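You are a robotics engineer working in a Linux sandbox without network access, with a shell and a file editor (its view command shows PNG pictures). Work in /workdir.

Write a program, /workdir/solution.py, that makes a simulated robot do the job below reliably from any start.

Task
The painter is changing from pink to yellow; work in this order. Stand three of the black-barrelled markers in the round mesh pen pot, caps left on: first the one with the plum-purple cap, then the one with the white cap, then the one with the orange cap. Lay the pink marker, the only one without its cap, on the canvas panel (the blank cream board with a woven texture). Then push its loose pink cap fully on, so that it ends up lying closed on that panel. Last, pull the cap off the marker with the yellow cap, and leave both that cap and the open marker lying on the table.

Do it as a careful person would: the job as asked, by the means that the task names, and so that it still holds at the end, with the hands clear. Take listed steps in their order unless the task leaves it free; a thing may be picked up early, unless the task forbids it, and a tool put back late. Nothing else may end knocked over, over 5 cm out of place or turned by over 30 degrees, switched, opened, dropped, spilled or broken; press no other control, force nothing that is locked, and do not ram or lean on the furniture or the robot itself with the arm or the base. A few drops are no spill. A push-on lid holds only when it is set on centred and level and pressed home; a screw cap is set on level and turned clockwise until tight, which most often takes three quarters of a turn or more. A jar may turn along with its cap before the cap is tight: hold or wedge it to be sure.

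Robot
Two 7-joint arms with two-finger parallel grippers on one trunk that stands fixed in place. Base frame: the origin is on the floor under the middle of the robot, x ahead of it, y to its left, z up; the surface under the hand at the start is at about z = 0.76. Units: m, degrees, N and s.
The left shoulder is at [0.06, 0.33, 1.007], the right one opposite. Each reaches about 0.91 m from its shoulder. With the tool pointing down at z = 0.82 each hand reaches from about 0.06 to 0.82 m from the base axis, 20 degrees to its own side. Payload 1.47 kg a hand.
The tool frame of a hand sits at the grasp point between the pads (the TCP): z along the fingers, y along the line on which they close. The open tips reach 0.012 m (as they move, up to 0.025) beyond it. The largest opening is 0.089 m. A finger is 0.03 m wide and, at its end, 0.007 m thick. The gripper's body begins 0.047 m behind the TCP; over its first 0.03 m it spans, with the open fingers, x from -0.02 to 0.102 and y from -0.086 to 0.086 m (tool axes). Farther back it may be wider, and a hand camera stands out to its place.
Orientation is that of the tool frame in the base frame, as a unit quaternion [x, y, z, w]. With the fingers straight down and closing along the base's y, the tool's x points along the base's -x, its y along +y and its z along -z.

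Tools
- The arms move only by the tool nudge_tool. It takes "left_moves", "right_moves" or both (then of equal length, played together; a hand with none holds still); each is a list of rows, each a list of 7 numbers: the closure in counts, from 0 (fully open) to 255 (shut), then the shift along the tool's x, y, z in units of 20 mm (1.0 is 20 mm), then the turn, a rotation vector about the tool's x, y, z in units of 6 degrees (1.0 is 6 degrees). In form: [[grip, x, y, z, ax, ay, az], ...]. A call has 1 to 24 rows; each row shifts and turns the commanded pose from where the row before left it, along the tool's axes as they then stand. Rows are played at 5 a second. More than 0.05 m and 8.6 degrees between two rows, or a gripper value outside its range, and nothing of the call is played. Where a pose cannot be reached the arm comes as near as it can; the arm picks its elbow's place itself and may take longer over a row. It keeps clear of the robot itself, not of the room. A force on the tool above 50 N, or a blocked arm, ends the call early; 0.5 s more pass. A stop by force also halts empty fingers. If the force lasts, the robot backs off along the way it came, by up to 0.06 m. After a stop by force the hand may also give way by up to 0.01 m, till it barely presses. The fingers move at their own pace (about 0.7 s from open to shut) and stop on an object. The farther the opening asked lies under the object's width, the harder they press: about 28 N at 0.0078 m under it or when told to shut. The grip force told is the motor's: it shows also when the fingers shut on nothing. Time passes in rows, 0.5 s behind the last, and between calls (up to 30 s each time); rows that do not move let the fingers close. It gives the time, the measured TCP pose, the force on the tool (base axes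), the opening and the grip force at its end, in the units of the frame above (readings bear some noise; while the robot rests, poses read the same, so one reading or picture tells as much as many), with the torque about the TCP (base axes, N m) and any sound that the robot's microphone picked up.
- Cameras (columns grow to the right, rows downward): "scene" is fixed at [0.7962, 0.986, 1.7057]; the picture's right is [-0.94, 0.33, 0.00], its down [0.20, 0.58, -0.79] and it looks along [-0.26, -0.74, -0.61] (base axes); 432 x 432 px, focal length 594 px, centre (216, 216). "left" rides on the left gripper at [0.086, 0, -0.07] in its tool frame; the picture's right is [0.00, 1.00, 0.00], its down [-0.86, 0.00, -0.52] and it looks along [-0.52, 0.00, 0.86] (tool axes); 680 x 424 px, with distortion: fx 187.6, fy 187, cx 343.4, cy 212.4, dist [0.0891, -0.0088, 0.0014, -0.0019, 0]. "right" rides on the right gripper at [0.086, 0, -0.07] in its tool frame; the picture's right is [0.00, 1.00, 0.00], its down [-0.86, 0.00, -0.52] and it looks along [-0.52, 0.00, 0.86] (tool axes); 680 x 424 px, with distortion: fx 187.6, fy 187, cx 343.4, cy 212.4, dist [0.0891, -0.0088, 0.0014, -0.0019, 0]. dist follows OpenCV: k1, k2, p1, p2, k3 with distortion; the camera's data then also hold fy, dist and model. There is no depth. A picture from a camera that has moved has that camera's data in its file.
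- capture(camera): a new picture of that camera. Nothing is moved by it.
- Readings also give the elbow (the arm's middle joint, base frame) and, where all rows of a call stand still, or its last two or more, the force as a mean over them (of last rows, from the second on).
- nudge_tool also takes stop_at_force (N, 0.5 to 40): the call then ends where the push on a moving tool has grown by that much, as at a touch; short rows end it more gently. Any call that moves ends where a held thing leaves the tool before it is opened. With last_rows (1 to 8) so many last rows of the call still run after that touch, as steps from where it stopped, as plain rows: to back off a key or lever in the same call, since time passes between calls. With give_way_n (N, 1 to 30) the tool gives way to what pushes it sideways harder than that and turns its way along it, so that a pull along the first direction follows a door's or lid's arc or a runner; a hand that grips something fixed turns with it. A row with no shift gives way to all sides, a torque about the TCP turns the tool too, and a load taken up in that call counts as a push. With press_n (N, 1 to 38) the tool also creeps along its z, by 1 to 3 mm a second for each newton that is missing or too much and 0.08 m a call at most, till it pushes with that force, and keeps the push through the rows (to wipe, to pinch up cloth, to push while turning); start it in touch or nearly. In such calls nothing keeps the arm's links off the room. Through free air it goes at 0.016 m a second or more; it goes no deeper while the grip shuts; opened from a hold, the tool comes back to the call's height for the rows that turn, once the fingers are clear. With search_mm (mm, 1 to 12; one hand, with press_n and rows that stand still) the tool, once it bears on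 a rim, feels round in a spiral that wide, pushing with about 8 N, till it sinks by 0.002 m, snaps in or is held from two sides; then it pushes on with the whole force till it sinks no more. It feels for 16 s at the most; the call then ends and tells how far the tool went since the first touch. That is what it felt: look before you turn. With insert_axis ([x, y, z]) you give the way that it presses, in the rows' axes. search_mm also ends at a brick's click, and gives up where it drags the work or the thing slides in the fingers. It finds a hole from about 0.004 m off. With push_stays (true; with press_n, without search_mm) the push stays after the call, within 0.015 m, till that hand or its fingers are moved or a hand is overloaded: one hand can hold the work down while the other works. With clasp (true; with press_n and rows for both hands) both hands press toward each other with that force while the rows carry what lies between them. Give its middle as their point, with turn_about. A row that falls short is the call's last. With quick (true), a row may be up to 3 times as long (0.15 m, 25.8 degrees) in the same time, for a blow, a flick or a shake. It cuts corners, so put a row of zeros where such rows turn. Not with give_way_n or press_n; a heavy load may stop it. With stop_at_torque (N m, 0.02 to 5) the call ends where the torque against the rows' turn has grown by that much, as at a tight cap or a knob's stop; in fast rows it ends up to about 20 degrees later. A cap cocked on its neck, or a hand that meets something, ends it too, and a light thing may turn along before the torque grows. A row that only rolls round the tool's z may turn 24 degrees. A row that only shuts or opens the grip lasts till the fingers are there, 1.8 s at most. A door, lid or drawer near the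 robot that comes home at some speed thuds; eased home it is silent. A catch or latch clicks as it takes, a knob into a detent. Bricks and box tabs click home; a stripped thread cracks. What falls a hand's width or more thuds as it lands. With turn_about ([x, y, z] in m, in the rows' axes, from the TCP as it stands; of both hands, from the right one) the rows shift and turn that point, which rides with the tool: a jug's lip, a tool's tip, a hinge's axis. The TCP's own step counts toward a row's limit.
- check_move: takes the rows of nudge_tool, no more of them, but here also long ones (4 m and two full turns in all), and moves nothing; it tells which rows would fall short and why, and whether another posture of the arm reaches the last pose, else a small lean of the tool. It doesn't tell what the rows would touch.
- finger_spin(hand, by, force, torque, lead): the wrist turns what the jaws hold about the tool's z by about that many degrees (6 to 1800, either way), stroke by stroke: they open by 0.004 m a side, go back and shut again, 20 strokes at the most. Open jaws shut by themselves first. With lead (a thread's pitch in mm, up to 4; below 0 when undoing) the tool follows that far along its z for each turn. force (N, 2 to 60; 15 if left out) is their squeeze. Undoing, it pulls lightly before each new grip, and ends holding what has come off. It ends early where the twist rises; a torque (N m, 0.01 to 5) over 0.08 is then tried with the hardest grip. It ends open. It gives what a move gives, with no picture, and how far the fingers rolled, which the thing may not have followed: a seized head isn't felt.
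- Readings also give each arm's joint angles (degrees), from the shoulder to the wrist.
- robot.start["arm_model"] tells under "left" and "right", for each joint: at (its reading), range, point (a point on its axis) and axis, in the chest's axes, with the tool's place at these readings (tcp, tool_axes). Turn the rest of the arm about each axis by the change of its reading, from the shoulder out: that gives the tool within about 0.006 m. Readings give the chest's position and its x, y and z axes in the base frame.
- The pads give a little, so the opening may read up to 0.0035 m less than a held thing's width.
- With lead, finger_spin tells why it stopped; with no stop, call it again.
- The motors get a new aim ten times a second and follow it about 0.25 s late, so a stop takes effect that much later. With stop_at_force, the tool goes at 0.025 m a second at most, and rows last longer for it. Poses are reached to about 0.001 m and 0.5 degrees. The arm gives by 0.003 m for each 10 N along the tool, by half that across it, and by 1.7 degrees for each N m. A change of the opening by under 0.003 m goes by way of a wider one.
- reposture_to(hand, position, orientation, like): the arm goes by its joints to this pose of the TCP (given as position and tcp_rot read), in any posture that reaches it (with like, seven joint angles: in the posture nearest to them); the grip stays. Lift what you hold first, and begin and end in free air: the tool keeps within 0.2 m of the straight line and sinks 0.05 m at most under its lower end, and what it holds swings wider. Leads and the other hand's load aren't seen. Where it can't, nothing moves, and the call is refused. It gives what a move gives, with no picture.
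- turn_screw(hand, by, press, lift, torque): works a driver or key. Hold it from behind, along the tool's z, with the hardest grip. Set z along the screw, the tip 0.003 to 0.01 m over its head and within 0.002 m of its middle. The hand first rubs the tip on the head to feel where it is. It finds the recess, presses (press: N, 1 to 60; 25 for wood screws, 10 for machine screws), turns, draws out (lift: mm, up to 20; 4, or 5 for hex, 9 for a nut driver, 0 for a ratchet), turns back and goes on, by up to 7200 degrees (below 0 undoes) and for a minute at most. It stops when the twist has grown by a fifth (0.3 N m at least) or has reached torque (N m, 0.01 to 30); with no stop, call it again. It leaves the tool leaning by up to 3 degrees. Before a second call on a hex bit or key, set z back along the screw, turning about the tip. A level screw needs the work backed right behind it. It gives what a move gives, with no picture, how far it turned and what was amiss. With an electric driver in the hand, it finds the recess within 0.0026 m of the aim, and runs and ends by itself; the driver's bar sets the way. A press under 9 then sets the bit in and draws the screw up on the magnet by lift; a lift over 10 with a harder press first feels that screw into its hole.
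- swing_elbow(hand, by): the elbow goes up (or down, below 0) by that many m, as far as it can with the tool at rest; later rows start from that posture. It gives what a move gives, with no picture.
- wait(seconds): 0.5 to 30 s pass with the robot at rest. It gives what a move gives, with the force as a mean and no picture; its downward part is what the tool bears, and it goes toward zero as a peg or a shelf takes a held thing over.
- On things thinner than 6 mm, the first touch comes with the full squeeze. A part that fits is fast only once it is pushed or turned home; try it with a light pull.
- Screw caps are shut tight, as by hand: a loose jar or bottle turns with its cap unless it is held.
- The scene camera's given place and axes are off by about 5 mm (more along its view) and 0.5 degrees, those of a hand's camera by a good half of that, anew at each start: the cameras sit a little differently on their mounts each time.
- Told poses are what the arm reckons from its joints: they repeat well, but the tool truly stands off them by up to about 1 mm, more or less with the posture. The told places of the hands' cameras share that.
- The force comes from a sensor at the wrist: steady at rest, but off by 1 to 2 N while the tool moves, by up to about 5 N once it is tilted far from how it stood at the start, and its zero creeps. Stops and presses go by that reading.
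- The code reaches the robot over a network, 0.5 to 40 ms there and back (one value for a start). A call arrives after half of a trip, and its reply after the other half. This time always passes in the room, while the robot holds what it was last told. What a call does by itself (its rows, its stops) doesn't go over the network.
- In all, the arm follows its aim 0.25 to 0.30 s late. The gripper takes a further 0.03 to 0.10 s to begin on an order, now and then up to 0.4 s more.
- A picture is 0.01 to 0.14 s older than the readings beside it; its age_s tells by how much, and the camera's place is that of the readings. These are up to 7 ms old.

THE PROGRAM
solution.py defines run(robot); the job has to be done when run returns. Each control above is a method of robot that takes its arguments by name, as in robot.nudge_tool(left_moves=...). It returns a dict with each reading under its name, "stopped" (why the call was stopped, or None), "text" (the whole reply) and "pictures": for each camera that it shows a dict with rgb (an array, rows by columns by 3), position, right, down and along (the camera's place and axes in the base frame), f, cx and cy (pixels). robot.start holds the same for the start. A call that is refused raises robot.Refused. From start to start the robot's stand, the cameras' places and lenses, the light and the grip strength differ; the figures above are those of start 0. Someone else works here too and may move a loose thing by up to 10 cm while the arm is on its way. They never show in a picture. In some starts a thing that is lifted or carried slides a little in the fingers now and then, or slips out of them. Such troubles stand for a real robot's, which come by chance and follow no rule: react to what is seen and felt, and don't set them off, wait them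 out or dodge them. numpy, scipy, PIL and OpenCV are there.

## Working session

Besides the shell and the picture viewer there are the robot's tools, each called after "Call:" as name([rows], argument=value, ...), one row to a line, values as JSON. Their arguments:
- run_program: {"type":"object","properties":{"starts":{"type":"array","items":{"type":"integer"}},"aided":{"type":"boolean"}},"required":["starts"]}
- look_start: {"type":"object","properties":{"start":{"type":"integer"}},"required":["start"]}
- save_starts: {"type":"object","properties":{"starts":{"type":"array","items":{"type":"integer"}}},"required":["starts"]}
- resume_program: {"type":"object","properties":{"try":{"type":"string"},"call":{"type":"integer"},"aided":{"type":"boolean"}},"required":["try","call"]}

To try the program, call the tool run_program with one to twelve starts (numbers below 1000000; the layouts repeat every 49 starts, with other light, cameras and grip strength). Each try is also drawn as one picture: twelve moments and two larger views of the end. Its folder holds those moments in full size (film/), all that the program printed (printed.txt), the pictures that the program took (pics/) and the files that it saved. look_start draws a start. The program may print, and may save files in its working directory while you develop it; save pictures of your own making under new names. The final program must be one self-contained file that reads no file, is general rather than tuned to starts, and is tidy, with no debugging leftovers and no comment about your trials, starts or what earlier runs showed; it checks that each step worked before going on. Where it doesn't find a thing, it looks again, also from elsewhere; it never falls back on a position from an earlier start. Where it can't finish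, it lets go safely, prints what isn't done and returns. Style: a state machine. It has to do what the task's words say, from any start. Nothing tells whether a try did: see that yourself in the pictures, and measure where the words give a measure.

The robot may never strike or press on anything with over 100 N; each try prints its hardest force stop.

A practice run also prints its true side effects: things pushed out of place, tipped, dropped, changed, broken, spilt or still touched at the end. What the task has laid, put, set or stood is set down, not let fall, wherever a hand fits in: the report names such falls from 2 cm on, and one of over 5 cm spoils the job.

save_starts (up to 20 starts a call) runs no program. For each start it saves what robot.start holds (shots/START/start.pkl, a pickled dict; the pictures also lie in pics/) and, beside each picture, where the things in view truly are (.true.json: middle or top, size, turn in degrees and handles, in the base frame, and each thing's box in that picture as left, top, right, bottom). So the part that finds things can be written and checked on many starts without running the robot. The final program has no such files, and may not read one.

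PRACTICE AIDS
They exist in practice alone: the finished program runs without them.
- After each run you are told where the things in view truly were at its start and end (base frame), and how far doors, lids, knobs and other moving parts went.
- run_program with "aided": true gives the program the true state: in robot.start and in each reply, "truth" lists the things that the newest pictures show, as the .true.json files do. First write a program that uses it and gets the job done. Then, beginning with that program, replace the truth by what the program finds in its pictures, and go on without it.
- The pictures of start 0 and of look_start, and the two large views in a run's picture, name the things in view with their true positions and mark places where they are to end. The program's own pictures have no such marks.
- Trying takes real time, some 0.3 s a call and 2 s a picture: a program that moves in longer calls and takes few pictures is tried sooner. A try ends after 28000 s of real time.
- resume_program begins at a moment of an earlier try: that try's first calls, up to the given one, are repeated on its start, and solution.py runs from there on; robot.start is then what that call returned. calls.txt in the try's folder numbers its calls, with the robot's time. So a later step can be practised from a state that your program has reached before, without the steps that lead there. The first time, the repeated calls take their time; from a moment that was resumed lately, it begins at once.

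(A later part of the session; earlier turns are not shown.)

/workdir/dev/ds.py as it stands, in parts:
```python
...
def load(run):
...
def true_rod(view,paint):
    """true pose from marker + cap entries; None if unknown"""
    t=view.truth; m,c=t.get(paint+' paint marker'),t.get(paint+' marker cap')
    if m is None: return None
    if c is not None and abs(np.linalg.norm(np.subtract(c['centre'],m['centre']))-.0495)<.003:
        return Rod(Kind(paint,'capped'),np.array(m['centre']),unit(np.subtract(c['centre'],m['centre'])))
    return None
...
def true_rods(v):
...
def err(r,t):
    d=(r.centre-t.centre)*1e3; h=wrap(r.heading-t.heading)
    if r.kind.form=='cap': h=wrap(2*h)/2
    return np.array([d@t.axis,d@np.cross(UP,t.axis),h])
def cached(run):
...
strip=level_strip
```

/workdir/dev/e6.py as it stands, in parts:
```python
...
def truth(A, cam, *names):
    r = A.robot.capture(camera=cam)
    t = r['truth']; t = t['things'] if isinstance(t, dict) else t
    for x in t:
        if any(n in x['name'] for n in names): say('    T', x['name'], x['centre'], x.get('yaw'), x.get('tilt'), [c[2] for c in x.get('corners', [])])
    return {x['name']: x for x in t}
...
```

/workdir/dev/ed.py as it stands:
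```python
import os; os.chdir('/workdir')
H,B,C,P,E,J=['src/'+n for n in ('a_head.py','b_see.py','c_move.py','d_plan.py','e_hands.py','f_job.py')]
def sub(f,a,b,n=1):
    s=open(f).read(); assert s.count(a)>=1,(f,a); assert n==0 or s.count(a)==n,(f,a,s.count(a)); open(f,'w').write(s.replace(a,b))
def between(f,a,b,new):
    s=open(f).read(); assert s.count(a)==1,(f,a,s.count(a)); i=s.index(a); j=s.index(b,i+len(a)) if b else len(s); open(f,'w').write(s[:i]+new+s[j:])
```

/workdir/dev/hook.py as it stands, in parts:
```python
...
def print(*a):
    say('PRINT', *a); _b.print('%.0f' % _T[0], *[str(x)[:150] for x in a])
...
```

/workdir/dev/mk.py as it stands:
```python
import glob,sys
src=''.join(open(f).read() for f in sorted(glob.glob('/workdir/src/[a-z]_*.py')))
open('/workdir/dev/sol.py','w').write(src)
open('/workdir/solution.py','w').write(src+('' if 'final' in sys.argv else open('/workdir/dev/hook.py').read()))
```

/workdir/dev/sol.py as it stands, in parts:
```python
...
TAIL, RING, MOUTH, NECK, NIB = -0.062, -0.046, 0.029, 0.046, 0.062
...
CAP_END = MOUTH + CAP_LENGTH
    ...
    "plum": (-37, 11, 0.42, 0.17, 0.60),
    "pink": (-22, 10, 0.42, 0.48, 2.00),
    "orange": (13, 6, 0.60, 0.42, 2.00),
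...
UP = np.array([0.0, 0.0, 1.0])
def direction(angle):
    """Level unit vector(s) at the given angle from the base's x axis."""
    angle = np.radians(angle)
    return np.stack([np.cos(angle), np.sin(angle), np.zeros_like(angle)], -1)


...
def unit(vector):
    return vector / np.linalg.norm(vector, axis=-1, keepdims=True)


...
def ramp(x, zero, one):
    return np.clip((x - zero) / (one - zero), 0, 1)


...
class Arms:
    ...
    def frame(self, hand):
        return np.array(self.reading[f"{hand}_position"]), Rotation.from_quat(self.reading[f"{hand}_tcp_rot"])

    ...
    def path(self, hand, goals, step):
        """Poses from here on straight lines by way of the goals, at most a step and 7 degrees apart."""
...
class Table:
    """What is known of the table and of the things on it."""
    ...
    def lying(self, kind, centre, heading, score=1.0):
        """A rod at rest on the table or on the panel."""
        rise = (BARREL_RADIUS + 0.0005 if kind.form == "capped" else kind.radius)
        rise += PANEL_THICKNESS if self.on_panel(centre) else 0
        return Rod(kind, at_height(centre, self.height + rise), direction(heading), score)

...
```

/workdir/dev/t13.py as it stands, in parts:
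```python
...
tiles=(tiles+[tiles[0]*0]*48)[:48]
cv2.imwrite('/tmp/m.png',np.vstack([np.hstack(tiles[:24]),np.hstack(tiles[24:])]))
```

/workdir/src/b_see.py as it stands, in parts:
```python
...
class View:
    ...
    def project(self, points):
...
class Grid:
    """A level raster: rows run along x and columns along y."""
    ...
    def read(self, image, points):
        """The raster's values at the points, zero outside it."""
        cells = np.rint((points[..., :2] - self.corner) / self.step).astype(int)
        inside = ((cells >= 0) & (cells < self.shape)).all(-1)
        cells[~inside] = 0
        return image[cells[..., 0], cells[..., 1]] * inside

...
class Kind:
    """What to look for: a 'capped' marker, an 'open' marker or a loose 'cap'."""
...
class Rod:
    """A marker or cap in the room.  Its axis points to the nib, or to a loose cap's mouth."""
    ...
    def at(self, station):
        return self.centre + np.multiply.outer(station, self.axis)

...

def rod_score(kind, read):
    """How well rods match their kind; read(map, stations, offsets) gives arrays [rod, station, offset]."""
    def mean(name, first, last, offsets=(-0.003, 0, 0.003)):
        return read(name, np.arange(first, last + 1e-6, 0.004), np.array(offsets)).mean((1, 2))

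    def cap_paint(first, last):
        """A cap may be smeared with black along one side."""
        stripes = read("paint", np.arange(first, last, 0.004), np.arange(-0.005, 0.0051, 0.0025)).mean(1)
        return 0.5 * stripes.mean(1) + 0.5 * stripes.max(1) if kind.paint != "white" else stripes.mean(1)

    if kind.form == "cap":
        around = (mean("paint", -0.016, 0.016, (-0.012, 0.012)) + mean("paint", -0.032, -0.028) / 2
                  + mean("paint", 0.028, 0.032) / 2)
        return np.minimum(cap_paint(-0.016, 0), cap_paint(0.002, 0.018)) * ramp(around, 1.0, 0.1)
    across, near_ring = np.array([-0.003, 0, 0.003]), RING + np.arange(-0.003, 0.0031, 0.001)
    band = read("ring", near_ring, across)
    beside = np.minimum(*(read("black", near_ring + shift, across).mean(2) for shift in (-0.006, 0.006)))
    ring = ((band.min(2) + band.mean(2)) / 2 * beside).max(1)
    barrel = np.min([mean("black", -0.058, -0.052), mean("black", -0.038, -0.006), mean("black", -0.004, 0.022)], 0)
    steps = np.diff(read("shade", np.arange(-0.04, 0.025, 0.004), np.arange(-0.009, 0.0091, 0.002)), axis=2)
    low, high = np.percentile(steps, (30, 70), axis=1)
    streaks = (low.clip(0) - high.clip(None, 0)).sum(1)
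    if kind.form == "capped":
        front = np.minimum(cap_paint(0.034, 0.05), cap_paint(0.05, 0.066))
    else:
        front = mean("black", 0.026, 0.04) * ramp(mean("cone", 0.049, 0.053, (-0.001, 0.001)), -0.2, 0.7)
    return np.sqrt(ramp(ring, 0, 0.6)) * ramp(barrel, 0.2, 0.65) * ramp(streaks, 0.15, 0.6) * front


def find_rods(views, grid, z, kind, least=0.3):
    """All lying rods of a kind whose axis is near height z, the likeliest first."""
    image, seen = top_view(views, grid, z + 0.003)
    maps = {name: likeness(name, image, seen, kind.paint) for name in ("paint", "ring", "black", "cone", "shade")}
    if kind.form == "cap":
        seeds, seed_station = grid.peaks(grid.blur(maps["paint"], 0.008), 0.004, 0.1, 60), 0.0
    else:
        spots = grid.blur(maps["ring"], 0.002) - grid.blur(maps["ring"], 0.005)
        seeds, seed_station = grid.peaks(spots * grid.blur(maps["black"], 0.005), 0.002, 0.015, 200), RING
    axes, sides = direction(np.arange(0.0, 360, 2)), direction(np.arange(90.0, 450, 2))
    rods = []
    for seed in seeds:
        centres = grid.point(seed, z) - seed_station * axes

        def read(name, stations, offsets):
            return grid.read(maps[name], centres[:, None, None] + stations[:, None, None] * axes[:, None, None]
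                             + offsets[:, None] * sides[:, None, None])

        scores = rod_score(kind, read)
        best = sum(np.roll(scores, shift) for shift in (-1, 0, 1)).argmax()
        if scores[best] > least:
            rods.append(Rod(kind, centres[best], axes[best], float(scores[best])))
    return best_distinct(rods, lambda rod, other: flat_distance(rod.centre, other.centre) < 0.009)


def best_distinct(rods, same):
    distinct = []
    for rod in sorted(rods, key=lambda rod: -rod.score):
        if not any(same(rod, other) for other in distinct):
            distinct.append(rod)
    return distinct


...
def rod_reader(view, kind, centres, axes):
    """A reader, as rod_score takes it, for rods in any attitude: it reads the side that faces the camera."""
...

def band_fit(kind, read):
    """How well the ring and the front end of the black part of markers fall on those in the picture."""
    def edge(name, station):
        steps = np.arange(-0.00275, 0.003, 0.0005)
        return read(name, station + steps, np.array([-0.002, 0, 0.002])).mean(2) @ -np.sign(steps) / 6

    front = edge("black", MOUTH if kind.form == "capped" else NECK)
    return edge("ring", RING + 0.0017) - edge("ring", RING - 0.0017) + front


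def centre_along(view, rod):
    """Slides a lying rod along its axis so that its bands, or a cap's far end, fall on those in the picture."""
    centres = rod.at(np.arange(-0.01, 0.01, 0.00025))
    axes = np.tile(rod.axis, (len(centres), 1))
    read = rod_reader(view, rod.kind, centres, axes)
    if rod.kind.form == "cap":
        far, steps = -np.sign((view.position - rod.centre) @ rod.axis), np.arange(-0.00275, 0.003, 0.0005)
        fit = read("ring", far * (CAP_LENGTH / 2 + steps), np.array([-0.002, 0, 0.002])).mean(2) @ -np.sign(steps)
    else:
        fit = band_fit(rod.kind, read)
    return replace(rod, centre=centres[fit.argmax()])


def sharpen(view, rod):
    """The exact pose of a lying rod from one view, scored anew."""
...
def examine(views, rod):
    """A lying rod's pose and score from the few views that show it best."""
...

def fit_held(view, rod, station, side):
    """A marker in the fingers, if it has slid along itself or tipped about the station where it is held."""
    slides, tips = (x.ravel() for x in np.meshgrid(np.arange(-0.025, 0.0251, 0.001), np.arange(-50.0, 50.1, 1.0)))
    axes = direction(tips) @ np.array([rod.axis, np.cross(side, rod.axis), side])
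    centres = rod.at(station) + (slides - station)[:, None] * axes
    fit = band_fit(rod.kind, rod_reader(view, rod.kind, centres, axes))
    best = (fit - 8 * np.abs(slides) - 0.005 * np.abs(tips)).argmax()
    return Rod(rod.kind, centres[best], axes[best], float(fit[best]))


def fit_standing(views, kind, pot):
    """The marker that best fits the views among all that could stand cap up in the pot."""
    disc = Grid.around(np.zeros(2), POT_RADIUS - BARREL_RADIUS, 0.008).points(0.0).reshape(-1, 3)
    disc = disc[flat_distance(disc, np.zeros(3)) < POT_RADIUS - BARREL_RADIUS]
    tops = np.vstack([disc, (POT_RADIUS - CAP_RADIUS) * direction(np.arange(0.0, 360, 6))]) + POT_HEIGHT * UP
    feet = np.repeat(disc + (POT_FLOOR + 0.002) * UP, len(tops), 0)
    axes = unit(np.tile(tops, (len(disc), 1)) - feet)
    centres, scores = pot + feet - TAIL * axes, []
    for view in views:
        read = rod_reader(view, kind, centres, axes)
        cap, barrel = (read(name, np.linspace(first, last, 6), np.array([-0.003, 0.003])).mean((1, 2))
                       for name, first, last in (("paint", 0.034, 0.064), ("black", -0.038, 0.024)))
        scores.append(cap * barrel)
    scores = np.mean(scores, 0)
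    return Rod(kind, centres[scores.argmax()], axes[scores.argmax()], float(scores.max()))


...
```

```bash
cd /workdir/dev; cat > t12.py <<'EOF'
from ds import *
def factors(kind,read):
    def mean(name, first, last, offsets=(-0.003, 0, 0.003)):
        return read(name, np.arange(first, last + 1e-6, 0.004), np.array(offsets)).mean((1, 2))
    across, near_ring = np.array([-0.003, 0, 0.003]), RING + np.arange(-0.003, 0.0031, 0.001)
    band = read("ring", near_ring, across)
    beside = np.minimum(*(read("black", near_ring + shift, across).mean(2) for shift in (-0.006, 0.006)))
    barrel = np.min([mean("black", -0.058, -0.052), mean("black", -0.038, -0.006), mean("black", -0.004, 0.022)], 0)
    steps = np.diff(read("shade", np.arange(-0.04, 0.025, 0.004), np.arange(-0.009, 0.0091, 0.002)), axis=2)
    low, high = np.percentile(steps, (30, 70), axis=1)
    streaks = (low.clip(0) - high.clip(None, 0)).sum(1)
    return np.array([band.mean(2).max(),beside.max(),barrel[0],streaks[0],mean('paint',.034,.05)[0],mean('paint',.05,.066)[0],mean('cone',.049,.053,(-.001,.001))[0]])
tiles=[]
for run in sys.argv[1:]:
  for v in cached(run):
    for k,t in true_rods(v).items():
        if k.form=='cap' or t.centre[2]>.775: continue
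        im,seen=strip(v,t,np.arange(-.07,.078,.0006),np.arange(-.014,.014,.0006)); d=np.linalg.norm(v.position-t.centre)
        if seen.mean()<.98 or d>.33: continue
        r=sharpen(v,t); read=rod_reader(v,k,r.centre[None],r.axis[None])
        if r.score<.56:
            im,seen=strip(v,r,np.arange(-.07,.078,.0006),np.arange(-.014,.014,.0006))
            print(len(tiles),run[4:],v.n,k.paint,'d%.2f'%d,factors(k,read),'%.2f'%(r.score))
            im=(im.clip(0,1)**.7*255).astype(np.uint8)[...,::-1].copy(); cv2.putText(im,'%d'%len(tiles),(0,10),0,.4,(0,255,0)); tiles.append(im)
cv2.imwrite('/tmp/m.png',np.hstack(tiles[:24]))
EOF
python3 t12.py 011_start{0,1,2,3}
```

```text
0 start0 81 pink d0.30 [0.98 1.   0.9  0.26 0.   0.01 0.99] 0.24
1 start0 87 pink d0.31 [0.98 1.   0.89 0.22 0.   0.02 1.  ] 0.17
2 start1 78 yellow d0.31 [0.65 0.67 0.62 3.34 0.54 0.29 0.  ] 0.35
3 start1 220 yellow d0.16 [0.96 1.   0.46 0.84 0.8  0.9  0.  ] 0.50
4 start2 79 yellow d0.30 [0.63 0.7  0.63 2.84 0.5  0.25 0.  ] 0.36
5 start2 119 white d0.28 [1.   0.5  0.4  2.62 1.   0.97 1.  ] 0.39
6 start2 137 orange d0.32 [0.69 0.63 0.6  1.81 0.85 0.9  0.  ] 0.55
7 start2 223 white d0.28 [1.   0.47 0.41 2.68 1.   0.99 1.  ] 0.41
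8 start3 11 white d0.27 [1.   0.96 0.44 2.44 1.   1.   1.  ] 0.53
9 start3 84 plum d0.29 [0.92 1.   0.99 0.34 0.99 1.   0.  ] 0.43
10 start3 121 yellow d0.32 [0.71 0.67 0.5  3.15 0.74 0.65 0.  ] 0.37
11 start3 125 pink d0.30 [0.97 1.   0.87 0.38 0.   0.01 1.  ] 0.51
12 start3 150 plum d0.26 [0.93 1.   0.99 0.4  0.92 0.9  0.  ] 0.50
13 start3 186 yellow d0.27 [0.96 1.   0.74 2.79 0.44 0.43 0.  ] 0.53
14 start3 206 plum d0.33 [0.76 1.   0.99 0.33 0.91 0.95 0.  ] 0.38
15 start3 241 yellow d0.30 [0.78 0.67 0.7  2.96 0.57 0.32 0.  ] 0.56
16 start3 276 yellow d0.32 [0.75 0.67 0.57 2.26 0.85 0.78 0.  ] 0.49
17 start3 280 pink d0.30 [1.   1.   0.89 0.31 0.   0.01 0.99] 0.35
18 start3 352 yellow d0.16 [0.66 0.67 0.52 4.31 0.47 0.59 0.  ] 0.24
19 start3 548 pink d0.26 [0.99 1.   0.88 2.26 0.28 0.76 0.  ] 0.54
```

View /tmp/m.png

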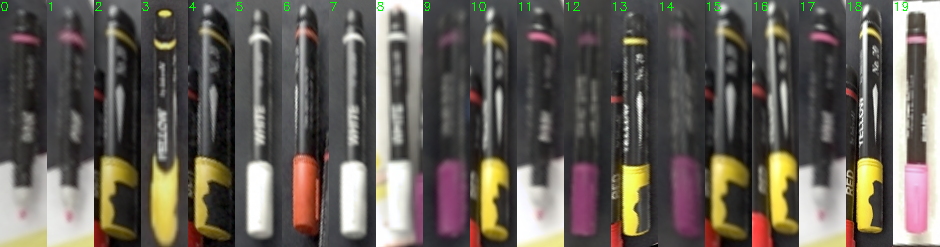

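```bash
cd /workdir/dev; python3 - <<'EOF'
import pickle,numpy as np
s=pickle.load(open('/workdir/shots/0/start.pkl','rb'))
for h in ('left','right'):
    m=s['arm_model'][h]
    print(h,m if not isinstance(m,dict) else {k:v for k,v in m.items()})
for run in ('011_start0','011_start1','011_start3'):
    V=pickle.load(open(f'/workdir/runs/{run}/views.pkl','rb'))
    print(run)
    for v in (V[36:] if run[-1]=='0' else V[12:] if run[-1]=='1' else V[12:20]):
        r=v['reading'];h=v['hand']; print(' ',v['n'],h,r[h+'_position'],r[h+'_joint angles'],np.round(r[h+'_elbow'],2))
EOF
sed -n 150,160p ../runs/011_start0/calls.txt
```

```text
left {'at': [50.08, -29.47, -15.58, 114.69, -7.62, 93.87, -144.07], 'range': [[-175.0, 175.0], [-116.0, 118.0], [-175.0, 175.0], [-3.0, 181.0], [-175.0, 175.0], [-95.0, 178.0], [-175.0, 175.0]], 'point': [[0.06, 0.33, 0.0], [0.06, 0.33, 0.0], [-0.0325, 0.4406, 0.2551], [0.0066, 0.4158, 0.28], [0.2851, 0.2266, 0.3795], [0.2851, 0.2266, 0.3795], [0.3467, 0.1821, 0.2825]], 'axis': [[0.0, 0.0, -1.0], [0.767, 0.6417, 0.0], [0.3157, -0.3773, -0.8706], [0.5888, 0.7974, -0.1321], [-0.8079, 0.5855, -0.0669], [0.5868, 0.8098, 0.0002], [0.0004, -0.0005, 1.0]], 'slides': [False, False, False, False, False, False, False], 'tcp': [0.3466, 0.1822, 0.1327], 'tool_axes': [[-1.0, -0.0001, 0.0004], [-0.0001, 1.0, 0.0005], [-0.0004, 0.0005, -1.0]]}
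right {'at': [54.3, -19.64, -16.32, 115.39, -5.46, 83.5, -140.3], 'range': [[-175.0, 175.0], [-116.0, 118.0], [-175.0, 175.0], [-3.0, 181.0], [-175.0, 175.0], [-95.0, 178.0], [-175.0, 175.0]], 'point': [[0.06, -0.33, 0.0], [0.06, -0.33, 0.0], [0.0025, -0.41, 0.276], [0.0422, -0.38, 0.2929], [0.3162, -0.1637, 0.331], [0.3162, -0.1637, 0.331], [0.3749, -0.1154, 0.2341]], 'axis': [[0.0, 0.0, 1.0], [-0.8121, 0.5835, 0.0], [-0.1961, -0.2729, 0.9418], [-0.6249, 0.7749, 0.0944], [0.7667, 0.632, -0.1124], [-0.6361, 0.7716, -0.0001], [0.0006, 0.0004, -1.0]], 'slides': [False, False, False, False, False, False, False], 'tcp': [0.375, -0.1153, 0.0843], 'tool_axes': [[-1.0, 0.0035, -0.0006], [0.0035, 1.0, 0.0004], [0.0006, 0.0004, -1.0]]}
011_start0
  113 left [0.6428, 0.1637, 0.8348] [141.7, -80.7, -91.1, 84.1, -66.6, 84.1, -68.4] [0.32 0.47 1.05]
  120 left [0.6142, 0.1148, 0.8344] [154.0, -68.6, -98.8, 89.9, -76.3, 88.2, -52.0] [0.33 0.4  1.11]
  126 left [0.557, 0.3033, 0.8339] [122.7, -62.5, -96.2, 107.5, -64.8, 86.3, 0.5] [0.25 0.52 1.14]
  136 left [0.475, 0.3833, 0.8361] [58.8, -96.5, -97.7, 147.7, -83.5, 49.1, -23.6] [-0.05  0.6   0.97]
  138 left [0.4674, 0.3951, 0.8351] [55.7, -96.0, -98.2, 149.0, -83.8, 48.6, -23.5] [-0.06  0.6   0.97]
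  146 left [0.4845, -0.0748, 1.0297] [146.4, -24.3, -101.1, 108.4, 1.8, 44.5, 128.4] [0.2  0.36 1.27]
011_start1
  35 left [0.6434, 0.111, 0.8313] [43.9, 42.0, -31.3, 85.9, 24.2, 58.8, -106.6] [0.24 0.19 1.2 ]
  42 left [0.616, 0.0673, 0.8314] [48.4, 40.3, -30.2, 88.2, 22.6, 58.0, -101.1] [0.23 0.18 1.2 ]
  49 left [0.5848, 0.2544, 0.8327] [51.2, 29.9, -47.7, 111.8, 28.8, 50.8, -41.7] [0.2  0.22 1.24]
  57 left [0.4855, 0.3105, 0.8361] [86.3, -31.9, -101.2, 164.1, -12.0, -20.4, -42.6] [0.1  0.5  1.25]
  64 left [0.4725, -0.1248, 1.0279] [24.4, 18.6, 15.7, 91.2, 29.6, 62.7, 96.8] [0.18 0.26 1.27]
  73 left [0.4395, -0.1412, 0.9761] [48.1, 30.3, 9.5, 74.2, -14.5, 80.0, 115.0] [0.18 0.18 1.23]
  75 left [0.4248, -0.1683, 0.9752] [48.8, 31.3, 12.3, 73.4, -16.2, 78.0, 103.2] [0.18 0.18 1.23]
  78 left [0.6797, 0.1567, 0.8369] [-14.7, 59.1, 29.5, 63.1, 18.3, 76.4, -112.9] [0.33 0.38 1.12]
  86 left [0.488, -0.1223, 1.0272] [20.5, 21.5, 19.6, 87.8, 27.2, 63.8, 97.4] [0.2  0.26 1.26]
  95 left [0.4377, -0.1399, 0.9753] [46.0, 29.8, 12.6, 75.5, -16.2, 79.5, 115.6] [0.18 0.18 1.24]
  97 left [0.4236, -0.1673, 0.976] [46.9, 31.3, 15.2, 73.7, -18.0, 78.4, 104.0] [0.18 0.18 1.23]
  100 right [0.7367, -0.1633, 0.8348] [38.1, 54.8, -43.9, 72.7, 53.4, 61.9, -73.0] [ 0.29 -0.2   1.15]
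  107 right [0.4297, -0.3984, 0.8346] [55.9, -21.6, -75.4, 150.1, -10.6, 33.2, -70.3] [ 0.05 -0.44  1.28]
  116 right [0.4723, -0.3268, 0.8347] [-10.9, 28.7, 31.1, 110.1, -39.8, 87.8, 159.5] [ 0.24 -0.34  1.24]
  124 right [0.4603, -0.1146, 1.0269] [13.1, 21.5, 31.8, 82.9, -25.2, 108.9, -25.9] [ 0.2  -0.27  1.26]
  133 right [0.4549, -0.1498, 0.9753] [-3.8, -13.0, 23.5, 130.0, 15.4, 56.3, -58.7] [ 0.04 -0.31  1.3 ]
  135 right [0.4544, -0.1914, 0.9763] [-5.3, -15.5, 19.4, 132.2, 15.8, 57.6, -64.4] [ 0.03 -0.31  1.3 ]
  138 right [0.7061, -0.0451, 0.8341] [11.1, 46.6, 12.9, 77.1, 8.7, 44.6, 123.8] [ 0.3  -0.27  1.17]
  145 right [0.3826, 0.2037, 0.9451] [49.6, 36.8, 19.6, 70.5, -21.4, 79.6, 120.9] [ 0.19 -0.16  1.21]
  147 right [0.4292, 0.1453, 0.8383] [29.3, 26.9, 21.6, 111.4, 8.2, 28.4, 130.9] [ 0.2  -0.23  1.25]
  155 right [0.3789, 0.2015, 0.9458] [48.6, 35.3, 20.8, 73.0, -21.7, 78.3, 116.3] [ 0.18 -0.16  1.22]
  158 right [0.6634, -0.034, 0.8181] [1.1, 58.6, 44.3, 66.0, -39.3, 69.8, -100.7] [ 0.33 -0.29  1.13]
  163 left [0.6635, 0.0111, 0.835] [30.2, 40.0, -1.3, 86.4, -8.4, 40.0, -150.0] [0.26 0.22 1.2 ]
  172 right [0.4294, 0.1308, 0.8386] [-71.5, -78.0, 88.7, 104.0, 93.2, 87.5, 93.6] [ 0.02 -0.04  1.07]
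  193 left [0.4294, 0.0759, 0.9467] [-0.2, 2.3, 39.0, 117.3, -10.0, 67.4, 134.2] [0.11 0.3  1.3 ]
  197 right [0.7438, -0.0995, 0.8374] [-141.0, -50.7, 144.0, 79.7, 66.7, 49.3, -80.0] [ 0.28 -0.19  1.16]
  205 right [0.707, -0.1381, 0.8333] [-126.9, -63.6, 114.5, 76.0, 67.3, 71.9, 108.2] [ 0.26 -0.14  1.12]
  212 right [0.4004, -0.4355, 0.8345] [-98.0, -23.0, 76.3, 145.1, 40.5, 52.8, 37.9] [ 0.13 -0.24  1.28]
  220 right [0.4001, -0.4001, 0.8349] [-92.3, -20.7, 72.8, 145.9, 42.8, 55.4, 38.8] [ 0.11 -0.24  1.29]
  242 right [0.3993, -0.3074, 0.9458] [-67.6, -59.8, 62.0, 139.9, 41.8, 77.7, 59.0] [ 0.01 -0.09  1.18]
  244 right [0.4018, -0.2047, 0.9461] [-61.6, -62.7, 66.9, 132.7, 45.5, 83.6, 72.1] [-0.02 -0.09  1.16]
  246 right [0.3799, 0.202, 0.9455] [-76.0, -63.9, 96.1, 70.1, 53.5, 91.6, 79.5] [ 0.05 -0.06  1.13]
  248 right [0.4285, -0.0305, 0.976] [-59.8, -55.7, 77.6, 112.2, 45.9, 80.9, 51.3] [-0.01 -0.1   1.18]
  250 right [0.4281, -0.0699, 0.9759] [-57.9, -55.8, 73.8, 118.1, 45.6, 79.6, 46.5] [-0.02 -0.11  1.18]
011_start3
  35 left [0.5938, 0.1097, 0.8315] [49.2, 33.2, -31.6, 100.1, 21.3, 52.6, -104.5] [0.21 0.2  1.23]
  42 left [0.5664, 0.0665, 0.8312] [53.3, 31.6, -29.8, 101.9, 19.2, 51.6, -98.0] [0.2  0.19 1.23]
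  50 left [0.4154, 0.3067, 0.8322] [43.7, -10.4, -40.9, 150.5, -10.8, 38.1, 161.7] [0.07 0.36 1.3 ]
  58 left [0.5155, 0.2476, 0.8346] [37.9, 49.6, -32.4, 77.3, 7.2, 101.5, 154.5] [0.28 0.2  1.16]
  60 left [0.5281, 0.2387, 0.8346] [35.3, 53.0, -31.8, 70.5, 9.8, 105.1, 156.4] [0.29 0.2  1.15]
  72 left [0.5345, 0.2491, 0.8354] [45.2, 61.3, -51.8, 69.3, 21.2, 107.4, 144.5] [0.28 0.17 1.12]
  80 left [0.5214, 0.221, 0.9402] [76.0, 5.5, -64.2, 118.5, 5.8, 59.3, 115.7] [0.12 0.29 1.3 ]
  82 left [0.5194, 0.2198, 0.9403] [66.3, 3.8, -53.9, 118.8, 3.8, 59.2, 27.3] [0.12 0.3  1.3 ]
150 356.1 s nudge_tool
151 357.2 s wait
152 358.4 s nudge_tool
153 360.8 s nudge_tool
154 363.3 s nudge_tool
155 364.3 s wait
156 365.3 s nudge_tool
157 366.3 s wait
158 367.7 s nudge_tool
159 368.7 s wait
160 369.7 s nudge_tool
```

```bash
cd /workdir/dev; cat > /tmp/p.py <<'EOF'
import sys; sys.path.insert(0,'/workdir/dev')
from ed import *
between(B,'def rod_score(','def find_rods(','''def cover(read, name, first, last, width=0.004):
    """How well a map covers a stretch of rods, of which one side may be smeared, lettered or in glare."""
    stripes = read(name, np.arange(first, last + 1e-6, 0.004), np.linspace(-width, width, 5)).mean(1)
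    return (stripes.mean(1) + np.sort(stripes, 1)[:, -2:].mean(1)) / 2


def ring_score(read, slack):
    """How clearly markers show their ring between two black stretches, within the slack of its place."""
    stations, across = RING + np.arange(-slack, slack + 1e-6, 0.001), np.array([-0.0035, 0, 0.0035])
    band = np.median(read("ring", stations, across), axis=2)
    beside = np.minimum(*(np.median(read("black", stations + shift, across), axis=2) for shift in (-0.006, 0.006)))
    return (band * beside).max(1)


def rod_score(kind, read):
    """How well rods match their kind; read(map, stations, offsets) gives arrays [rod, station, offset]."""
    def mean(name, stations, offsets):
        return read(name, np.array(stations), np.array(offsets)).mean((1, 2))

    if kind.form == "cap":
        around = (mean("paint", np.linspace(-0.016, 0.016, 9), (-0.013, 0.013))
                  + mean("paint", (-0.033, -0.029, 0.029, 0.033), (-0.003, 0, 0.003)))
        halves = cover(read, "paint", -0.016, 0, 0.005), cover(read, "paint", 0.002, 0.018, 0.005)
        return np.minimum(*halves) * ramp(around, 1.0, 0.1)
    barrel = np.min([cover(read, "black", *part) for part in ((-0.058, -0.052), (-0.038, -0.006), (-0.004, 0.022))], 0)
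    steps = np.diff(read("shade", np.arange(-0.04, 0.025, 0.004), np.arange(-0.009, 0.0091, 0.002)), axis=2)
    low, high = np.percentile(steps, (30, 70), axis=1)
    streaks = (low.clip(0) - high.clip(None, 0)).sum(1)
    if kind.form == "capped":
        front = np.minimum(cover(read, "paint", 0.033, 0.049, 0.005), cover(read, "paint", 0.05, 0.066, 0.005))
    else:
        front = cover(read, "black", 0.026, 0.04, 0.003) * ramp(mean("cone", (0.049, 0.051), (-0.001, 0.001)), -0.2, 0.7)
    rounded = ramp(streaks, 0.15, 0.6) if kind.paint in (None, "white") else ramp(streaks, 0.0, 0.4)
    return np.sqrt(ramp(ring_score(read, 0.003), 0, 0.6)) * ramp(barrel, 0.25, 0.7) * rounded * front


''')
sub(H,'"pink": (-22, 10, 0.42, 0.48, 2.00)','"pink": (-22, 11, 0.38, 0.48, 2.00)')
EOF
python3 /tmp/p.py; python3 mk.py
cat > t14.py <<'EOF'
from ds import *
from collections import defaultdict
S=defaultdict(list); tiles=[]
def tile(v,r,txt):
    im,_=strip(v,r,np.arange(-.07,.078,.0007),np.arange(-.016,.016,.0007)); im=(im.clip(0,1)**.7*255).astype(np.uint8)[...,::-1].copy(); cv2.putText(im,'%d'%len(tiles),(0,10),0,.4,(0,255,0)); print(len(tiles),txt); tiles.append(im)
for run in sys.argv[2:]:
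  V=cached(run); tb=Table(); tb.panel=np.array(next(v.truth['small canvas panel']['centre'] for v in V if 'small canvas panel' in v.truth)); tb.panel_heading=90
  last={}
  for v in V:
    for k,t in true_rods(v).items():
        if t.centre[2]>.775: continue
        im,seen=strip(v,t,np.linspace(*k.span,20),np.array([-.01,.01])); d=np.linalg.norm(v.position-t.centre)
        if seen.mean()<.98 or d>.29 or (d>.2 and v.n%2): continue
        rods=find_rods([v],Grid.around(t.centre,.19,.001),.767,k,.1)[:6]
        rods=best_distinct([examine([v],tb.lying(k,r.centre,r.heading)) for r in rods],Rod.overlaps)
        good=[r for r in rods if (np.abs(err(r,t))<[7,5,12]).all()]; bad=[r for r in rods if not any(r is g for g in good)]
        g=good[0].score if good else 0; b=bad[0].score if bad else 0; S[str(k)].append((g,b))
        if g<.5: tile(v,t,'MISS %s %d %s d%.2f %.2f %.2f'%(run[4:],v.n,k,d,g,b))
        if b>.4: tile(v,bad[0],'FALSE %s %d %s d%.2f %.2f %.2f %s'%(run[4:],v.n,k,d,g,b,err(bad[0],t).round()))
for k in sorted(S): a=np.array(S[k]); print(k,len(a),'true',np.percentile(a[:,0],[0,10,50]),'false',np.percentile(a[:,1],[50,90,100]))
tiles=(tiles+[np.zeros((212,46,3),np.uint8)]*24)[:24]
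cv2.imwrite(sys.argv[1],np.hstack(tiles))
EOF
time (python3 t14.py /tmp/a.png 011_start{0,1,2} > /tmp/a.txt & python3 t14.py /tmp/b.png 011_start3 > /tmp/b.txt; wait); cat /tmp/a.txt /tmp/b.txt; python3 -c "
import cv2,numpy as np; cv2.imwrite('/tmp/m.png',np.vstack([cv2.imread('/tmp/a.png'),cv2.imread('/tmp/b.png')]))"
```

```text
0 FALSE start2 35 pink cap d0.15 0.95 0.49 [82. 45.  3.]
capped orange marker 8 true [0.91 0.92 0.96] false [0.   0.1  0.34]
capped pink marker 1 true [0.98 0.98 0.98] false [0. 0. 0.]
capped plum marker 11 true [0.92 0.96 0.97] false [0. 0. 0.]
capped white marker 6 true [0.97 0.97 0.98] false [0. 0. 0.]
capped yellow marker 8 true [0.8  0.83 0.88] false [0. 0. 0.]
open pink marker 5 true [0.8  0.84 0.96] false [0.18 0.19 0.19]
open yellow marker 1 true [1. 1. 1.] false [0. 0. 0.]
pink cap 9 true [0.92 0.93 0.95] false [0.   0.42 0.49]
yellow cap 2 true [0.73 0.74 0.77] false [0. 0. 0.]
0 FALSE start3 35 pink cap d0.15 0.96 0.44 [83. 36.  3.]
1 FALSE start3 132 capped orange marker d0.28 0.97 0.56 [ 94. -91.   7.]
2 FALSE start3 132 open pink marker d0.25 1.00 0.44 [-10. -50.  20.]
3 FALSE start3 186 capped orange marker d0.28 0.95 0.42 [ 95. -94.  12.]
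4 MISS start3 352 capped yellow marker d0.16 0.42 0.00
5 FALSE start3 428 yellow cap d0.29 0.90 0.55 [129. -80. -88.]
6 FALSE start3 430 yellow cap d0.28 0.93 0.49 [129. -92. -89.]
7 FALSE start3 474 yellow cap d0.26 0.76 0.48 [130. -76. -89.]
8 FALSE start3 480 yellow cap d0.28 0.87 0.48 [128. -80.  90.]
9 FALSE start3 482 yellow cap d0.29 0.89 0.48 [129. -81. -89.]
10 FALSE start3 484 yellow cap d0.29 0.90 0.53 [129. -83. -89.]
11 FALSE start3 514 yellow cap d0.29 0.91 0.55 [129. -88. -88.]
12 FALSE start3 544 yellow cap d0.29 0.90 0.51 [130. -94. -89.]
13 FALSE start3 546 yellow cap d0.27 0.89 0.52 [131. -83. -89.]
capped orange marker 7 true [0.95 0.96 0.97] false [0.19 0.48 0.56]
capped pink marker 2 true [0.55 0.59 0.76] false [0. 0. 0.]
capped plum marker 13 true [0.78 0.87 0.94] false [0. 0. 0.]
capped white marker 5 true [1. 1. 1.] false [0. 0. 0.]
capped yellow marker 8 true [0.42 0.49 0.81] false [0. 0. 0.]
open pink marker 8 true [0.96 0.99 1.  ] false [0.08 0.27 0.44]
open yellow marker 11 true [1. 1. 1.] false [0.   0.22 0.22]
pink cap 11 true [0.73 0.78 0.93] false [0.04 0.27 0.44]
yellow cap 11 true [0.72 0.76 0.89] false [0.49 0.55 0.55]
real	0m17.168s
user	0m29.917s
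sys	0m1.617s
```

View /tmp/m.png

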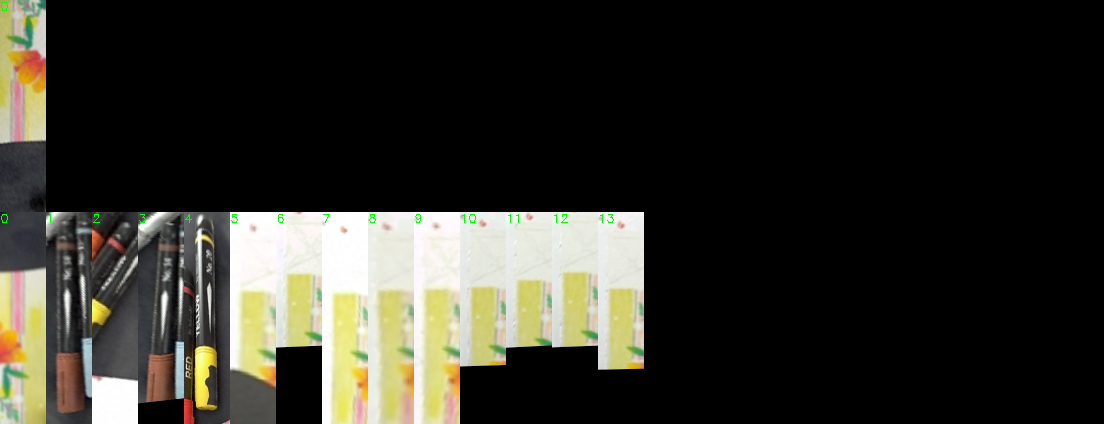

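```bash
cd /workdir/dev; cat > /tmp/p.py <<'EOF'
import sys; sys.path.insert(0,'/workdir/dev')
from ed import *
between(B,'def band_fit(','def centre_along(','''def band_fits(kind, read):
    """How well markers' rings, and the front ends of their black parts, fall on those in the picture."""
    def edge(name, station):
        steps = np.arange(-0.00275, 0.003, 0.0005)
        return read(name, station + steps, np.array([-0.002, 0, 0.002])).mean(2) @ -np.sign(steps) / 6

    name, station = ("ring", MOUTH) if kind.form == "capped" else ("cone", NECK)
    front = edge("black", station), -edge(name, station)
    return np.minimum(edge("ring", RING + 0.0017), -edge("ring", RING - 0.0017)), 0.6 * np.minimum(*front) + 0.2 * sum(front)


''')
sub(B,'fit = band_fit(rod.kind, read)','fit = sum(band_fits(rod.kind, read))')
between(B,'def fit_held(','def fit_standing(','''def fit_held(view, rod, station, side):
    """A marker in the fingers, if it has slid along itself or tipped about the station where it is held."""
    slides, tips = (x.ravel() for x in np.meshgrid(np.arange(-0.025, 0.0251, 0.001), np.arange(-45.0, 45.1, 1.0)))
    axes = direction(tips) @ np.array([rod.axis, np.cross(side, rod.axis), side])
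    centres = rod.at(station) + (slides - station)[:, None] * axes
    read = rod_reader(view, rod.kind, centres, axes)
    ring, front = band_fits(rod.kind, read)
    fit = np.sqrt(ring.clip(0) * front.clip(0)) * ramp(ring_score(read, 0.0), 0.1, 0.5)
    best = (fit * (1 - 8 * np.abs(slides) - 0.005 * np.abs(tips))).argmax()
    return Rod(rod.kind, centres[best], axes[best], float(fit[best]))


''')
EOF
python3 /tmp/p.py; python3 mk.py
cat > t15.py <<'EOF'
from ds import *
rng=np.random.default_rng(0); tiles=[]
for run in sys.argv[1:]:
  for v in cached(run):
    if not .01<v.opening<.016: continue
    p=np.array(v.reading[v.hand+'_position']); A=Rotation.from_quat(v.reading[v.hand+'_tcp_rot']).as_matrix()
    for paint in ('plum','white','orange','yellow','pink'):
        m=v.truth.get(paint+' paint marker')
        if not m or np.linalg.norm(m['centre']-p)>.085 or m['centre'][2]<.79: continue
        t=true_rod(v,paint)
        if t is None:
            a=np.cross(A[:,1],UP); a=unit(a)*np.sign(unit(a)[1]); t=Rod(Kind(paint,'open' if paint=='pink' else 'capped'),np.array(m['centre']),a)
        t=replace(t,centre=t.centre-A[:,1]*((t.centre-p)@A[:,1]),axis=unit(t.axis-A[:,1]*(t.axis@A[:,1])))
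        st=(p+A[:,2]*.018-t.centre)@t.axis; s=''
        for sl,tp in ((0,0),(.008,0),(0,12),(-.006,-15)):
            ax=direction(float(tp))@np.array([t.axis,np.cross(A[:,1],t.axis),A[:,1]])
            r=fit_held(v,Rod(t.kind,t.at(st)+(sl-st)*ax,ax),st-sl,A[:,1])
            s+=' | %.2f %5.1f %5.1f'%(r.score,(r.at(st)-t.at(st))@t.axis*1e3,np.degrees(np.arcsin(np.cross(t.axis,r.axis)@A[:,1])))
        print(len(tiles),run[4:],v.n,paint,'st %.0f'%(st*1e3),s)
        im=(v.rgb[60:424,290:400].clip(0,1)**.8*255).astype(np.uint8)[...,::-1].copy(); cv2.putText(im,'%d'%len(tiles),(0,10),0,.4,(0,255,0))
        for q in (TAIL,RING,MOUTH,CAP_END):
            u=v.project(t.at(q))-[290,60]; cv2.circle(im,(int(u[0])+22,int(u[1])),2,(0,255,0),-1)
        tiles.append(cv2.resize(im,None,fx=.8,fy=.8))
tiles=(tiles+[tiles[0]*0]*26)[:26]
cv2.imwrite('/tmp/m.png',np.vstack([np.hstack(tiles[:13]),np.hstack(tiles[13:])]))
EOF
python3 t15.py 011_start{0,1,2,3}
```

```text
0 start0 126 plum st -48  | 0.00 -17.7 -45.0 | 0.00 -12.0 -45.0 | 0.00 -21.0 -33.0 | 0.00 -15.5 -60.0
1 start0 146 plum st 51  | 0.45   0.0  -1.0 | 0.45   1.0   0.0 | 0.45   0.0  -1.0 | 0.45   0.0  -1.0
2 start1 49 plum st -53  | 0.00 -17.7 -45.0 | 0.00 -12.0 -45.0 | 0.00 -21.0 -33.0 | 0.00 -15.5 -60.0
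3 start1 64 plum st 50  | 0.48  -1.0   0.0 | 0.48  -1.0   0.0 | 0.48  -1.0   0.0 | 0.48  -1.0   0.0
4 start1 86 white st 48  | 0.74   0.0   0.0 | 0.74   0.0   0.0 | 0.74   0.0   0.0 | 0.74   0.0   0.0
5 start1 107 orange st -18  | 0.00 -17.7 -45.0 | 0.00 -12.0 -45.0 | 0.00 -21.0 -33.0 | 0.00 -15.5 -60.0
6 start1 124 orange st 50  | 0.79  -1.0  -3.0 | 0.79  -1.0  -3.0 | 0.79  -1.0  -3.0 | 0.79  -1.0  -3.0
7 start1 145 pink st 8  | 0.48  -9.8  35.0 | 0.48  -9.8  35.0 | 0.48  -9.8  35.0 | 0.22  17.7 -11.0
8 start1 147 pink st 5  | 0.55  -5.0   2.0 | 0.65  13.9 -30.0 | 0.55  -5.0   2.0 | 0.55  -5.0   2.0
9 start1 212 yellow st -53  | 0.00 -17.7 -45.0 | 0.00 -12.0 -45.0 | 0.00 -21.0 -33.0 | 0.00 -15.5 -60.0
10 start2 48 plum st -49  | 0.00 -17.7 -45.0 | 0.00 -12.0 -45.0 | 0.00 -21.0 -33.0 | 0.00 -15.5 -60.0
11 start2 65 plum st 48  | 0.51  -1.0   0.0 | 0.51  -1.0   0.0 | 0.51  -1.0   0.0 | 0.51  -1.0  -0.0
12 start2 87 white st 49  | 0.35  -1.9  17.0 | 0.35  -1.9  17.0 | 0.35  -1.9  17.0 | 0.35  -1.9  17.0
13 start2 93 white st 49  | 0.25 -20.8  25.0 | 0.07  -3.0  -1.0 | 0.25 -20.8  25.0 | 0.25 -27.0 -15.0
14 start2 102 white st 49  | 0.66   0.0   0.0 | 0.66   0.0   0.0 | 0.66   0.0  -0.0 | 0.66   0.0  -1.0
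15 start3 50 plum st -54  | 0.00 -17.7 -45.0 | 0.00 -12.0 -45.0 | 0.00 -21.0 -33.0 | 0.00 -15.5 -60.0
16 start3 72 plum st 50  | 0.61  -1.0   0.0 | 0.61  -1.0   0.0 | 0.61  -1.0  -0.0 | 0.61  -2.0  -1.0
17 start3 111 plum st 49  | 0.64   0.0   0.0 | 0.64   0.0   0.0 | 0.64   0.0   0.0 | 0.64   0.0  -0.0
18 start3 227 plum st 52  | 0.44   1.0   0.0 | 0.44   1.0   0.0 | 0.44   1.0   0.0 | 0.43   0.0  -1.0
19 start3 249 white st 47  | 0.73  -1.0  -1.0 | 0.73  -1.0  -1.0 | 0.73  -1.0  -1.0 | 0.73  -1.0  -1.0
20 start3 299 orange st -54  | 0.00 -17.7 -45.0 | 0.00 -12.0 -45.0 | 0.00 -21.0 -33.0 | 0.00 -15.5 -60.0
21 start3 315 orange st 47  | 0.79  -1.0  -2.0 | 0.79  -1.0  -2.0 | 0.79  -1.0  -2.0 | 0.79  -1.0  -2.0
22 start3 336 pink st 2  | 0.80  -3.7  23.0 | 0.80  -3.7  23.0 | 0.80  -3.7  23.0 | 0.80  -3.7  23.0
23 start3 338 pink st 1  | 0.73  -4.0   3.0 | 0.73  -4.0   3.0 | 0.73  -4.0   3.0 | 0.73  -4.0   3.0
24 start3 396 yellow st -53  | 0.00 -17.7 -45.0 | 0.00 -12.0 -45.0 | 0.00 -21.0 -33.0 | 0.00 -15.5 -60.0
```

View /tmp/m.png

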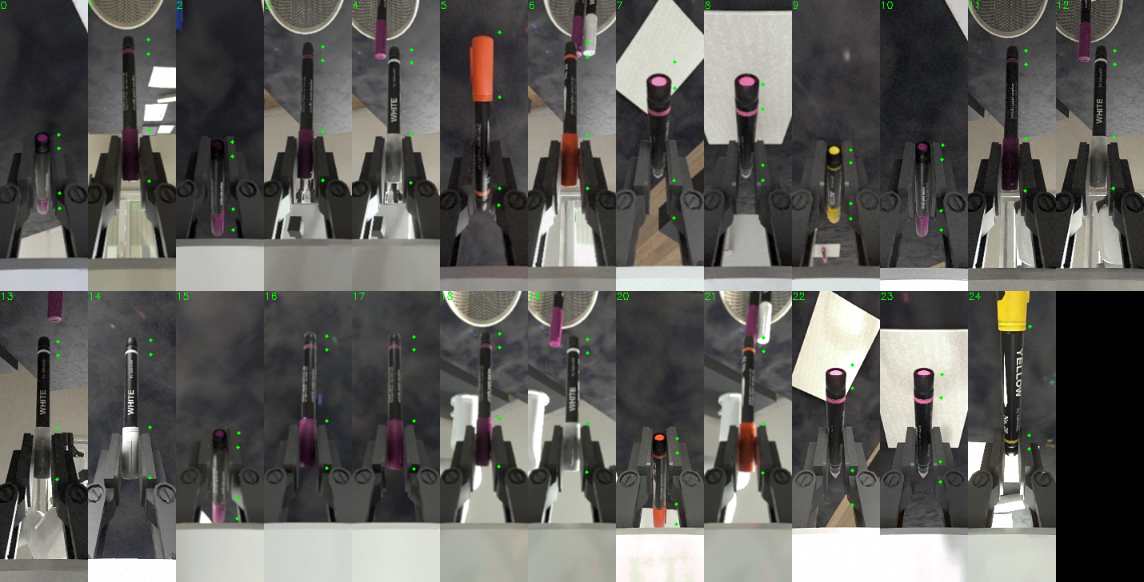

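```bash
cd /workdir/dev; cat > kin.py <<'EOF'
import pickle,numpy as np
from scipy.spatial.transform import Rotation as R
from scipy.optimize import least_squares
np.set_printoptions(suppress=True,linewidth=200,precision=2)
M=pickle.load(open('/workdir/shots/0/start.pkl','rb'))['arm_model']
def fk(h,q):
    m=M[h]; p=np.array(m['tcp']); A=np.array(m['tool_axes']).T
    for i in range(6,-1,-1):
        r=R.from_rotvec(np.radians(q[i]-m['at'][i])*np.array(m['axis'][i])).as_matrix(); o=np.array(m['point'][i])
        p=o+r@(p-o); A=r@A
    return p+[0,0,1.007],A
def ik(h,p,A,like,w=1e-4):
    lo,hi=np.array(M[h]['range']).T
    def f(q):
        a,B=fk(h,q); return np.r_[(a-p)*100,R.from_matrix(B@A.T).as_rotvec()*30,(q-like)*w*10]
    s=least_squares(f,np.clip(like,lo+1,hi-1),bounds=(lo,hi)); return s.x,np.abs(s.fun[:6]).max()
if __name__=='__main__':
  for h,q in (('left',[43.9,42,-31.3,85.9,24.2,58.8,-106.6]),('left',[51.2,29.9,-47.7,111.8,28.8,50.8,-41.7]),('left',[76,5.5,-64.2,118.5,5.8,59.3,115.7]),('right',[55.9,-21.6,-75.4,150.1,-10.6,33.2,-70.3]),('right',[1.1,58.6,44.3,66,-39.3,69.8,-100.7]),('right',[-71.5,-78,88.7,104,93.2,87.5,93.6]),('right',[-141,-50.7,144,79.7,66.7,49.3,-80]),('left',[146.4,-24.3,-101.1,108.4,1.8,44.5,128.4]),('left',[86.3,-31.9,-101.2,164.1,-12,-20.4,-42.6])):
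    q=np.array(q,float); p,A=fk(h,q); s=1 if h=='left' else -1
    b=np.degrees(np.arctan2(p[1]-.33*s,p[0]-.06)); yaw=np.degrees(np.arctan2(A[1,1],A[0,1]))-90
    like=np.array([-s*b,20,0,100,0,70,s*((yaw-b)%360-180)])
    n,e=ik(h,p,A,like); P=np.array([fk(h,q+t*(n-q))[0] for t in np.linspace(0,1,21)])
    T=[np.degrees(R.from_matrix(fk(h,q+t*(n-q))[1]@A.T).magnitude()) for t in np.linspace(0,1,21)]
    print(h,q,'->',n.round(),'like',like[[0,6]].round(),'%.2f'%e,'dev',np.linalg.norm((P-p)[:,:2],axis=1).max().round(3),'sink',(p[2]-P[:,2].min()).round(3),'tilt %.0f'%max(T))
EOF
python3 kin.py
```

```text
left [  43.9   42.   -31.3   85.9   24.2   58.8 -106.6] -> [ 20.  38.   0.  87.   0.  56. -93.] like [ 21. -93.] 0.00 dev 0.006 sink 0.012 tilt 2
left [ 51.2  29.9 -47.7 111.8  28.8  50.8 -41.7] -> [  8.  21.   0. 113.   0.  46. -22.] like [  8. -22.] 0.00 dev 0.011 sink 0.022 tilt 3
left [ 76.    5.5 -64.2 118.5   5.8  59.3 115.7] -> [ 13.   2.  -0. 119.   0.  59. 120.] like [ 13. 120.] 0.00 dev 0.001 sink 0.008 tilt 1
right [ 55.9 -21.6 -75.4 150.1 -10.6  33.2 -70.3] -> [-11.  -6.  -5. 149.  25.  36. -97.] like [-11. -71.] 0.00 dev 0.014 sink 0.0 tilt 4
right [   1.1   58.6   44.3   66.   -39.3   69.8 -100.7] -> [  26.   50.    0.   68.    0.   62. -118.] like [  26. -118.] 0.00 dev 0.016 sink 0.024 tilt 4
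right [-71.5 -78.   88.7 104.   93.2  87.5  93.6] -> [ 44.  25.   5. 110.  14.  35. 127.] like [ 51. 141.] 0.00 dev 0.104 sink 0.0 tilt 31
right [-141.   -50.7  144.    79.7   66.7   49.3  -80. ] -> [  3.  45.  16.  84.  19.  31. -58.] like [ 19. -38.] 0.00 dev 0.098 sink 0.0 tilt 42
left [ 146.4  -24.3 -101.1  108.4    1.8   44.5  128.4] -> [ 36.   7.  -1. 107.  35.  51. 107.] like [ 44. 134.] 0.00 dev 0.021 sink 0.0 tilt 12
left [  86.3  -31.9 -101.2  164.1  -12.   -20.4  -42.6] -> [  -2.   -3.    1.  151.  113.   23. -137.] like [  3. -27.] 0.00 dev 0.092 sink 0.0 tilt 14
```

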